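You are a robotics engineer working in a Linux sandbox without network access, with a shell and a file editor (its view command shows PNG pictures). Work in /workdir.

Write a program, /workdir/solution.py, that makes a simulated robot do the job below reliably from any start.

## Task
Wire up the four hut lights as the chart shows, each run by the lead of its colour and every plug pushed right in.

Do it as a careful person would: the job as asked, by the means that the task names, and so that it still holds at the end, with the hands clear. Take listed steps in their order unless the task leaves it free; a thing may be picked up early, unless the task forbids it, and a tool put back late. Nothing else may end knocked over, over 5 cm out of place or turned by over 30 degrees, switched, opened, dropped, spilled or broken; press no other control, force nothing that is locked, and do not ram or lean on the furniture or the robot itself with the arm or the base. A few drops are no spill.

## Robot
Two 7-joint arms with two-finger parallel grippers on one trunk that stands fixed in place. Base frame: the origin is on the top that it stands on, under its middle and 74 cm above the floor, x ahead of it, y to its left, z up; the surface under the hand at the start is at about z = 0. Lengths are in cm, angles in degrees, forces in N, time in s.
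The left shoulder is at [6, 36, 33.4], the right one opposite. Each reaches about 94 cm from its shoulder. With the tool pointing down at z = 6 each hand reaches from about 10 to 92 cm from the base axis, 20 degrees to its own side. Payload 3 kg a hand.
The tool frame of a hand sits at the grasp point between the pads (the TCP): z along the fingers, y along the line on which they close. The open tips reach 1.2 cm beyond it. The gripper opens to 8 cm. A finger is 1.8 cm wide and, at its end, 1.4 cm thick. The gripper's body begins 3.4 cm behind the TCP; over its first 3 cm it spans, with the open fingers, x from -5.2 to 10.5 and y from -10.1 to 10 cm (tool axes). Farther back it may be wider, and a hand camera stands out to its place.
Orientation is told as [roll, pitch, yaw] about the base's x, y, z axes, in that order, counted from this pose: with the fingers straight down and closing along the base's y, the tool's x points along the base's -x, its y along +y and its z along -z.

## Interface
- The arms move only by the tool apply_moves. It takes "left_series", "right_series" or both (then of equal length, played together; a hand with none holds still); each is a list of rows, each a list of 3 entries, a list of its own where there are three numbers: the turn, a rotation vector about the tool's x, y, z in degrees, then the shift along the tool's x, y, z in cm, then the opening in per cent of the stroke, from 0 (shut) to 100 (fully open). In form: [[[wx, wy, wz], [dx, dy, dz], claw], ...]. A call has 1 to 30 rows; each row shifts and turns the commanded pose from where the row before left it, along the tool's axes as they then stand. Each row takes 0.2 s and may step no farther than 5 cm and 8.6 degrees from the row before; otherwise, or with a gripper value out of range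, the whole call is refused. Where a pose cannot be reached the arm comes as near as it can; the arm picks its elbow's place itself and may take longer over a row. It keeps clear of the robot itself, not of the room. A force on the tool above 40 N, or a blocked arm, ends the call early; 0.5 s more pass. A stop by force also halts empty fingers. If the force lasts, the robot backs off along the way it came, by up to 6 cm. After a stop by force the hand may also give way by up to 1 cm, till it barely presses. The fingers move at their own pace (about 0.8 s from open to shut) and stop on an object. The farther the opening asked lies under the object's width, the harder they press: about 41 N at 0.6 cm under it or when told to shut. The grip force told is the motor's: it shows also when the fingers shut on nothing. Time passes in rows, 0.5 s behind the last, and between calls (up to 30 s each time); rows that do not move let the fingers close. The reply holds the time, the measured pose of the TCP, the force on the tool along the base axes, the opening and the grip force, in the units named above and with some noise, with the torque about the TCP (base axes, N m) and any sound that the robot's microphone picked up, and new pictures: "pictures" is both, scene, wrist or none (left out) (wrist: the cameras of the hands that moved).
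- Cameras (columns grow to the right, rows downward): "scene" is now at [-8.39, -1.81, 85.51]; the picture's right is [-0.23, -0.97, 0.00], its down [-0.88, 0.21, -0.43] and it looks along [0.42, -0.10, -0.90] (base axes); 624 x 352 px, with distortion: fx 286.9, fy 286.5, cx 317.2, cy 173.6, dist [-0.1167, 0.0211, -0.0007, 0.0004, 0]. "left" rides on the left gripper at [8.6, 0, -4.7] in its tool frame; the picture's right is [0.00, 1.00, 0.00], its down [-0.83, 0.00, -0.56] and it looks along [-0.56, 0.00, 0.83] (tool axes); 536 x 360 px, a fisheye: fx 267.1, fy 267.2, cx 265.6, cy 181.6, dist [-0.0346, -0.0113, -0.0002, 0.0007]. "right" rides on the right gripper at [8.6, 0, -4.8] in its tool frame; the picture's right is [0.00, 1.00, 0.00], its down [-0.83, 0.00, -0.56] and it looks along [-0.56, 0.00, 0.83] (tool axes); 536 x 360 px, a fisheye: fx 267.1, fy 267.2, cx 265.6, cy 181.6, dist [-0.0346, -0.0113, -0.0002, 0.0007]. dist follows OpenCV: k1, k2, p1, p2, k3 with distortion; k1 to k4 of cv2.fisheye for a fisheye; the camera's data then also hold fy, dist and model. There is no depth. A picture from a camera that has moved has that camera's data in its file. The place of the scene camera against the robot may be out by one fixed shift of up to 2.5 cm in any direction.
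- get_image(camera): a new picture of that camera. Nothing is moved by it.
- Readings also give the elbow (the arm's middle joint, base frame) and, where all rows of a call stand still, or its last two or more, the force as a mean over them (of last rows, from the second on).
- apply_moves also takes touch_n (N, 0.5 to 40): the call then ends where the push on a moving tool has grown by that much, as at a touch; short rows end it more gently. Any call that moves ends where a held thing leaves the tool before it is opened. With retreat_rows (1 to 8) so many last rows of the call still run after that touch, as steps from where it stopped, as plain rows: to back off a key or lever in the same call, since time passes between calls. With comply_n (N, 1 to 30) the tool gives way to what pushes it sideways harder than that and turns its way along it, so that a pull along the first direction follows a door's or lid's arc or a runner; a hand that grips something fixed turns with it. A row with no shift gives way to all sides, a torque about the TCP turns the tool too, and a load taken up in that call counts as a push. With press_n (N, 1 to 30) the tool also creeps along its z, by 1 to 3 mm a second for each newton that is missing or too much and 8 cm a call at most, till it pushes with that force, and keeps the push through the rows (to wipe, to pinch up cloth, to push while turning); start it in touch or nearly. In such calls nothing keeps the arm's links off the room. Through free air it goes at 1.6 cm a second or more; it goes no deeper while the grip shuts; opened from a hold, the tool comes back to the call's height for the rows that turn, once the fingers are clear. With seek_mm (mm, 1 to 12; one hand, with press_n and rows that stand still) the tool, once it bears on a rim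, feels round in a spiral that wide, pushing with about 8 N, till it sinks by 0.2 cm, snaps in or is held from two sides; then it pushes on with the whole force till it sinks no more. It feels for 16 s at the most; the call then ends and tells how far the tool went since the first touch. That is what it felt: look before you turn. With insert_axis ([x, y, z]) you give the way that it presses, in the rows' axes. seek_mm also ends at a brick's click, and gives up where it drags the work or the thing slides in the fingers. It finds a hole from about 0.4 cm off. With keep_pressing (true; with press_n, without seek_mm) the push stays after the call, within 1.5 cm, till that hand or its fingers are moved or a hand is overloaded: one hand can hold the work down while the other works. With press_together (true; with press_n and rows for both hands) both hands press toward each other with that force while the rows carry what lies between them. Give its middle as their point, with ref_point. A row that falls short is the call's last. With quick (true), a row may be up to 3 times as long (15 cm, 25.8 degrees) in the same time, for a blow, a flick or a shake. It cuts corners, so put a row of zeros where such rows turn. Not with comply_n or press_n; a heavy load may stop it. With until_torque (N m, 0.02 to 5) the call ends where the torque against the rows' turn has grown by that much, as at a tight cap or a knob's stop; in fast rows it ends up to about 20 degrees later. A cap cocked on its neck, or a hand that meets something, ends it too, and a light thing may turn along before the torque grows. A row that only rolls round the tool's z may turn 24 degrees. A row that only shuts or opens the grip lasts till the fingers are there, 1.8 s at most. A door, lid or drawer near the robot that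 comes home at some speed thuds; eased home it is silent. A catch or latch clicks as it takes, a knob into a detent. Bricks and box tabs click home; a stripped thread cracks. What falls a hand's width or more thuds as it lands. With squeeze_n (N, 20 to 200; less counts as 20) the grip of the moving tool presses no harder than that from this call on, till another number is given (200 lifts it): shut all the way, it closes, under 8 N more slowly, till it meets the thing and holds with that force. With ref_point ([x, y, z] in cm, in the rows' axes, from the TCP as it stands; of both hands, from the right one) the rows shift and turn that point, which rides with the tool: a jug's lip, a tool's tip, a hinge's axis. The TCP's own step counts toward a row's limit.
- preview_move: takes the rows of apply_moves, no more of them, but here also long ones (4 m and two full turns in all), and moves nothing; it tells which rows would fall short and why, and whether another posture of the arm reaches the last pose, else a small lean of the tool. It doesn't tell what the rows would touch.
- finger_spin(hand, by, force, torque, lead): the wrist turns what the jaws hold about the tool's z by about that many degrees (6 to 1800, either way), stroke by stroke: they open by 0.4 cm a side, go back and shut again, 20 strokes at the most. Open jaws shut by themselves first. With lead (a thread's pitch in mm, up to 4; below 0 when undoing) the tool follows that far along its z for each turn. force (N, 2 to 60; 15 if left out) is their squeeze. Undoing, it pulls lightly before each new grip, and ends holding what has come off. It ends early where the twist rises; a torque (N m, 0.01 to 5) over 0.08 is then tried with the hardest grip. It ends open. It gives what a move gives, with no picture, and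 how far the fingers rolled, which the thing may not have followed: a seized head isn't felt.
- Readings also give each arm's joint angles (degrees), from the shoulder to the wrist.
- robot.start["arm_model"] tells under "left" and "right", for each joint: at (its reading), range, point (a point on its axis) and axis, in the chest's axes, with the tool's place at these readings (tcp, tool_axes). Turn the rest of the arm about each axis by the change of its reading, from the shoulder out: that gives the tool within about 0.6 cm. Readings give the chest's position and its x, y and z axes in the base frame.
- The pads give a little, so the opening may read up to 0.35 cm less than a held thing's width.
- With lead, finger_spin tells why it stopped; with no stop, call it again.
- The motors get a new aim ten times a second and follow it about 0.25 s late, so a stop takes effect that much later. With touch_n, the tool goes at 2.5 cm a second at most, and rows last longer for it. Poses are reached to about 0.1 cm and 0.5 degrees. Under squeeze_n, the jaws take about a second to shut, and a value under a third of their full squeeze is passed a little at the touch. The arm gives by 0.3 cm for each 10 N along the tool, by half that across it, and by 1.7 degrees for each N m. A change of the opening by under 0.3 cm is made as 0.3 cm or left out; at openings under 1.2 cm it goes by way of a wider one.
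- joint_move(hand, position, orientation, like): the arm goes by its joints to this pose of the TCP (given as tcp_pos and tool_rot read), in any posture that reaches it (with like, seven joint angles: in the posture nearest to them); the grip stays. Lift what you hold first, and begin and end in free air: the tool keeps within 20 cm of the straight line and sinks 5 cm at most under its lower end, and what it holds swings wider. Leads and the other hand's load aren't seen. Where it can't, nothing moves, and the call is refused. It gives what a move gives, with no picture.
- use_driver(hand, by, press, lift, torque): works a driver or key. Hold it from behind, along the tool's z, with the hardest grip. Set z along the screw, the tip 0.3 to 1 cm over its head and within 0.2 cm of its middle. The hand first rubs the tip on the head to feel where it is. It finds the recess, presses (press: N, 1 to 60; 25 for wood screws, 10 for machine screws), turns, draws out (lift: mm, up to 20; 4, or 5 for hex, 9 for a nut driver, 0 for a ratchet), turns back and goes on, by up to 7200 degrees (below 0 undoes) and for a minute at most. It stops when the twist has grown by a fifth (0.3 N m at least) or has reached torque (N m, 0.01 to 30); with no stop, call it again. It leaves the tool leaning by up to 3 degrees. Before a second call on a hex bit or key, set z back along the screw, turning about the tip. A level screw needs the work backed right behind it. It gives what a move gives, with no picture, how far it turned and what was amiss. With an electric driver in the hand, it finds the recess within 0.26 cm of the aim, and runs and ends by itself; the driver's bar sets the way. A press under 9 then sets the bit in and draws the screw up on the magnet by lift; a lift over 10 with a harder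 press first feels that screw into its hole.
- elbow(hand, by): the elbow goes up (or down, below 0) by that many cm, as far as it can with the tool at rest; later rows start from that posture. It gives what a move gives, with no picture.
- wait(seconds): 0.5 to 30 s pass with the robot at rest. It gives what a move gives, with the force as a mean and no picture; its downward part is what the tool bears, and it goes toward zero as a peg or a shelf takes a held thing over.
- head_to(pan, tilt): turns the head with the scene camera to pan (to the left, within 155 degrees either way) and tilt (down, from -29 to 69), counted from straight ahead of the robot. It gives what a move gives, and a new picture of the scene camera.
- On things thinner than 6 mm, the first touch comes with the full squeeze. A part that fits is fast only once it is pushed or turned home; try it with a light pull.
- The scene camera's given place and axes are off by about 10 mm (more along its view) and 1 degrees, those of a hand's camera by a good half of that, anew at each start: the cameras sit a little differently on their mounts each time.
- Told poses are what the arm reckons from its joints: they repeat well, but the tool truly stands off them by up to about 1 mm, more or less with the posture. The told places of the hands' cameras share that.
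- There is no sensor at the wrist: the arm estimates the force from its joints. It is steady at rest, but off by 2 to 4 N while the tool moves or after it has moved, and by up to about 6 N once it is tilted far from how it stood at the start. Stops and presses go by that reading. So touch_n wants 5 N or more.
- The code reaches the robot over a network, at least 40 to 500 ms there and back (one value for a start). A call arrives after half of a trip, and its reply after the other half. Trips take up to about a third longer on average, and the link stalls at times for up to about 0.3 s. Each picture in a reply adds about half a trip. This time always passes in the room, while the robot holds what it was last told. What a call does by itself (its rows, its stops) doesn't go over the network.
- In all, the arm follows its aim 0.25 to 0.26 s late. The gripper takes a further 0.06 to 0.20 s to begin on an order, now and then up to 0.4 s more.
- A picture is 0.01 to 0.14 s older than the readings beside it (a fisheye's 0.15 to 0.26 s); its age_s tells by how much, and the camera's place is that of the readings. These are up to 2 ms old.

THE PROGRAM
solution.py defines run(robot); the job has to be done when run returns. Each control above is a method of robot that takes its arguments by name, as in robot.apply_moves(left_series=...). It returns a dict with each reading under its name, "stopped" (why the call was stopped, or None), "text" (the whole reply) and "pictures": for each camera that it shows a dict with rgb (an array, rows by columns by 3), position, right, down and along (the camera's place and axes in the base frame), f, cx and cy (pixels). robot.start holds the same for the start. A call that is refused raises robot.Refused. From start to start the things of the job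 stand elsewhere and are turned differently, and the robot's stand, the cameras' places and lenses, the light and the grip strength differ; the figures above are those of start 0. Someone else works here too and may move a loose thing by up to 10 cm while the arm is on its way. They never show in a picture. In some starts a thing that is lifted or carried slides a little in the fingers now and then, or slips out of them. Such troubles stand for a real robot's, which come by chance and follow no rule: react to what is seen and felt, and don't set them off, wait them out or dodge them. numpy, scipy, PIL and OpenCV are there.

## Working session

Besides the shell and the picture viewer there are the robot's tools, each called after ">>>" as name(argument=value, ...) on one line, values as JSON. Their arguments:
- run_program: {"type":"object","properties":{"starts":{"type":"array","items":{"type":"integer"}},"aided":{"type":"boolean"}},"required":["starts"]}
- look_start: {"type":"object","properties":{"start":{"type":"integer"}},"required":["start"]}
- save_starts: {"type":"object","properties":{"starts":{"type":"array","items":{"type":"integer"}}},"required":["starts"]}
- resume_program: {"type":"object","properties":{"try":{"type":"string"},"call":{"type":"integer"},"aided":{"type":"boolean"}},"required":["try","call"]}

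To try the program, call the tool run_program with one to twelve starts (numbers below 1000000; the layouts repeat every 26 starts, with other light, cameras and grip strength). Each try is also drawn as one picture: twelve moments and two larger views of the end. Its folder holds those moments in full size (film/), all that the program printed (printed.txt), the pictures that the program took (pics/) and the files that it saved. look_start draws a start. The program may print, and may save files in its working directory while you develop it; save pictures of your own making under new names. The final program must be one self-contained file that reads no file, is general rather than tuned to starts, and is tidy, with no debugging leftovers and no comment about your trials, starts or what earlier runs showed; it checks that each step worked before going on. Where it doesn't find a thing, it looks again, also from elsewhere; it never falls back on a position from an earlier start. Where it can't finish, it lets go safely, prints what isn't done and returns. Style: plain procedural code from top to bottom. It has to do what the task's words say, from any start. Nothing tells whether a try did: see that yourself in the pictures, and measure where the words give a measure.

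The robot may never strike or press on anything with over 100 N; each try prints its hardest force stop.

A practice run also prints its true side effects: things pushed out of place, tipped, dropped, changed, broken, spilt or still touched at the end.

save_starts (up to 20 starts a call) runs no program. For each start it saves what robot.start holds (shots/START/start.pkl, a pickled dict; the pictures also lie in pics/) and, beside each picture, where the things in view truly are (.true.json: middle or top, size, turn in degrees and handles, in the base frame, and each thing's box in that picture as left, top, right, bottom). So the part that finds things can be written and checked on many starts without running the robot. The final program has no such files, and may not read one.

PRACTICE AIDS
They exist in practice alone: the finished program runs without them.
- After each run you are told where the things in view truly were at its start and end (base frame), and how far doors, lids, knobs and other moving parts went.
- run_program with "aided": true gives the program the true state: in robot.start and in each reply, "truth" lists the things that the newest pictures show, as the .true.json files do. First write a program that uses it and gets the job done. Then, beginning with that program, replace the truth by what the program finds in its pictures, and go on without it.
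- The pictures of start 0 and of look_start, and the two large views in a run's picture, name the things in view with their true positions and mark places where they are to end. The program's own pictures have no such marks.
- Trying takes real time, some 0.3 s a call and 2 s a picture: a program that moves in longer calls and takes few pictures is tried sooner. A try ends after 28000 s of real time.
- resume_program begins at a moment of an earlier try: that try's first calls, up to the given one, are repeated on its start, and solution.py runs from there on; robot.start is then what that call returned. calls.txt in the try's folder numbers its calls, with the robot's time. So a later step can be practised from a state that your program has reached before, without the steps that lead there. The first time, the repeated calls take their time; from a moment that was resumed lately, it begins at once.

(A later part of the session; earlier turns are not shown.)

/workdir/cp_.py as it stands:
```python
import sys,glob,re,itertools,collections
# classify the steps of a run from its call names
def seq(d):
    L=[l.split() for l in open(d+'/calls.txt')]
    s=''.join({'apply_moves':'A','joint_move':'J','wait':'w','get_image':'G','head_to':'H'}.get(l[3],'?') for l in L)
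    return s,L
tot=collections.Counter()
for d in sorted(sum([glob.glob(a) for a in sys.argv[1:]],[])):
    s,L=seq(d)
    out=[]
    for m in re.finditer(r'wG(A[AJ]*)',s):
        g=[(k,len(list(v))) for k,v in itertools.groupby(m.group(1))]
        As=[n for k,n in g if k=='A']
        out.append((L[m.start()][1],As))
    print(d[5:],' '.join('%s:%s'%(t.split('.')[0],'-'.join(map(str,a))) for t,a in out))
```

View /workdir/v/c.png

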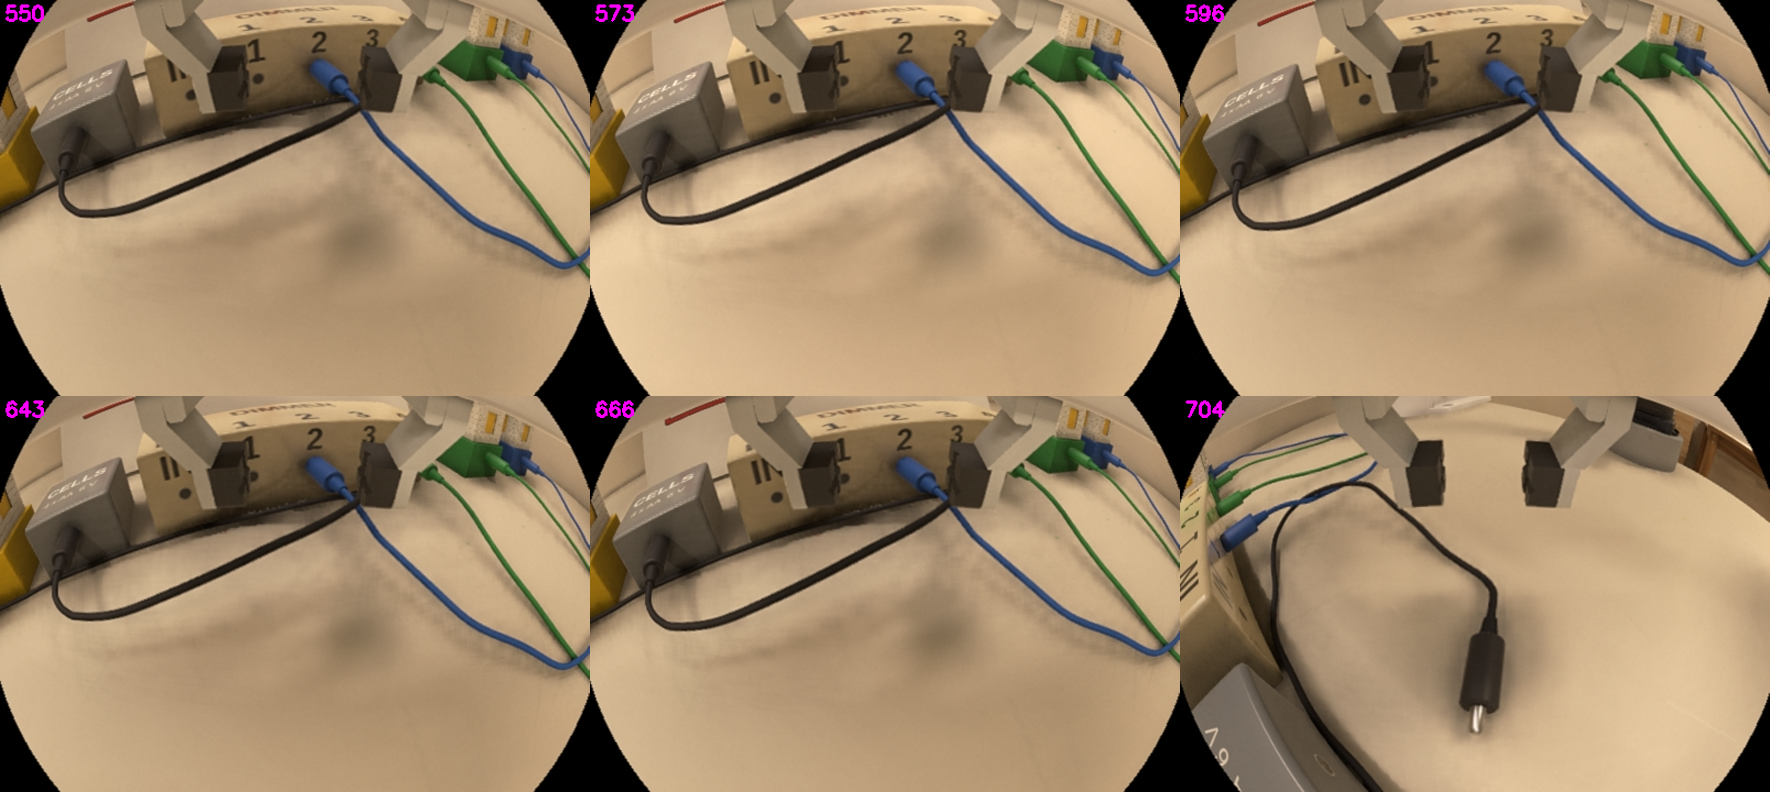

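View /workdir/v/b.png

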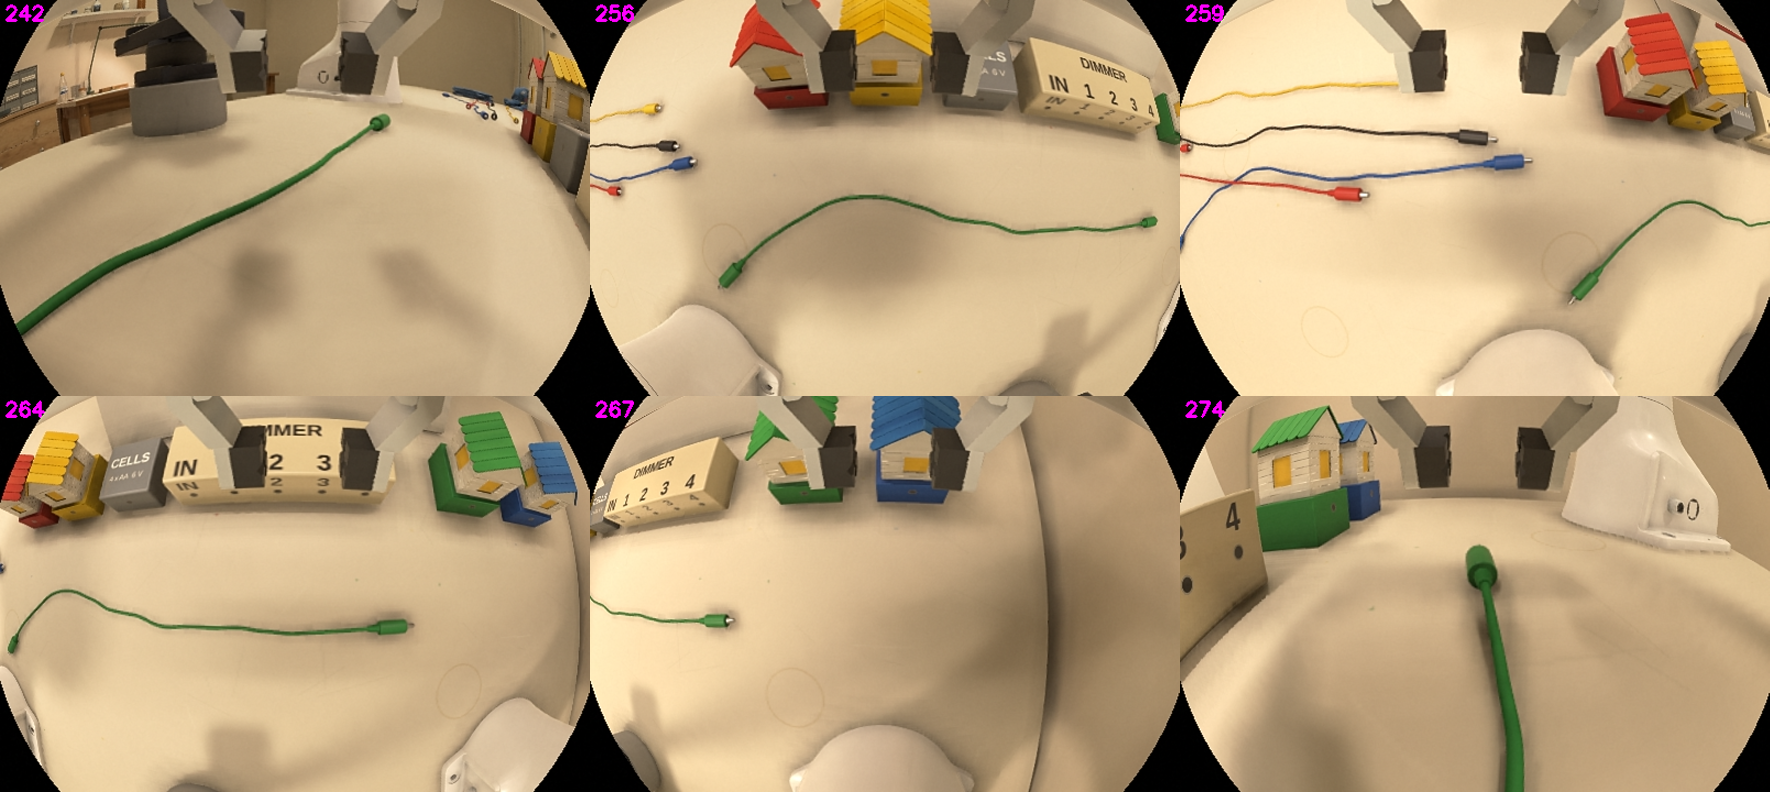

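```bash
cd /workdir && python cp_.py 'runs/047_*' 'runs/048_*' | python -c "
import sys,re,collections
T=collections.Counter()
for l in sys.stdin:
    n,*S=l.split();S=[s.split(':')[1] for s in S];c=collections.Counter()
    for s in S:
        a=list(map(int,s.split('-')))
        if a[0]==1: continue
        k='failed pick-up' if a[0]!=4 else 'not in' if len(a)==3 else 'slip' if len(a)==2 and a[1]<3 else 'tow' if a[1]==3 else 'plugged'
        c[k]+=1
    T+=c
    if c['plugged']!=10: print(n,dict(c))
print(T)"
for d in runs/047_* runs/048_*; do cmp -s $d/solution.py solution.py || echo differs $d; done; grep -n -E "open\(|truth|pickle|dbg|imwrite|sleep" solution.py; echo checked
```

```text
048_start90079 {'tow': 9, 'plugged': 11, 'failed pick-up': 6}
Counter({'plugged': 241, 'tow': 213, 'failed pick-up': 21, 'not in': 6, 'slip': 1})
checked
```

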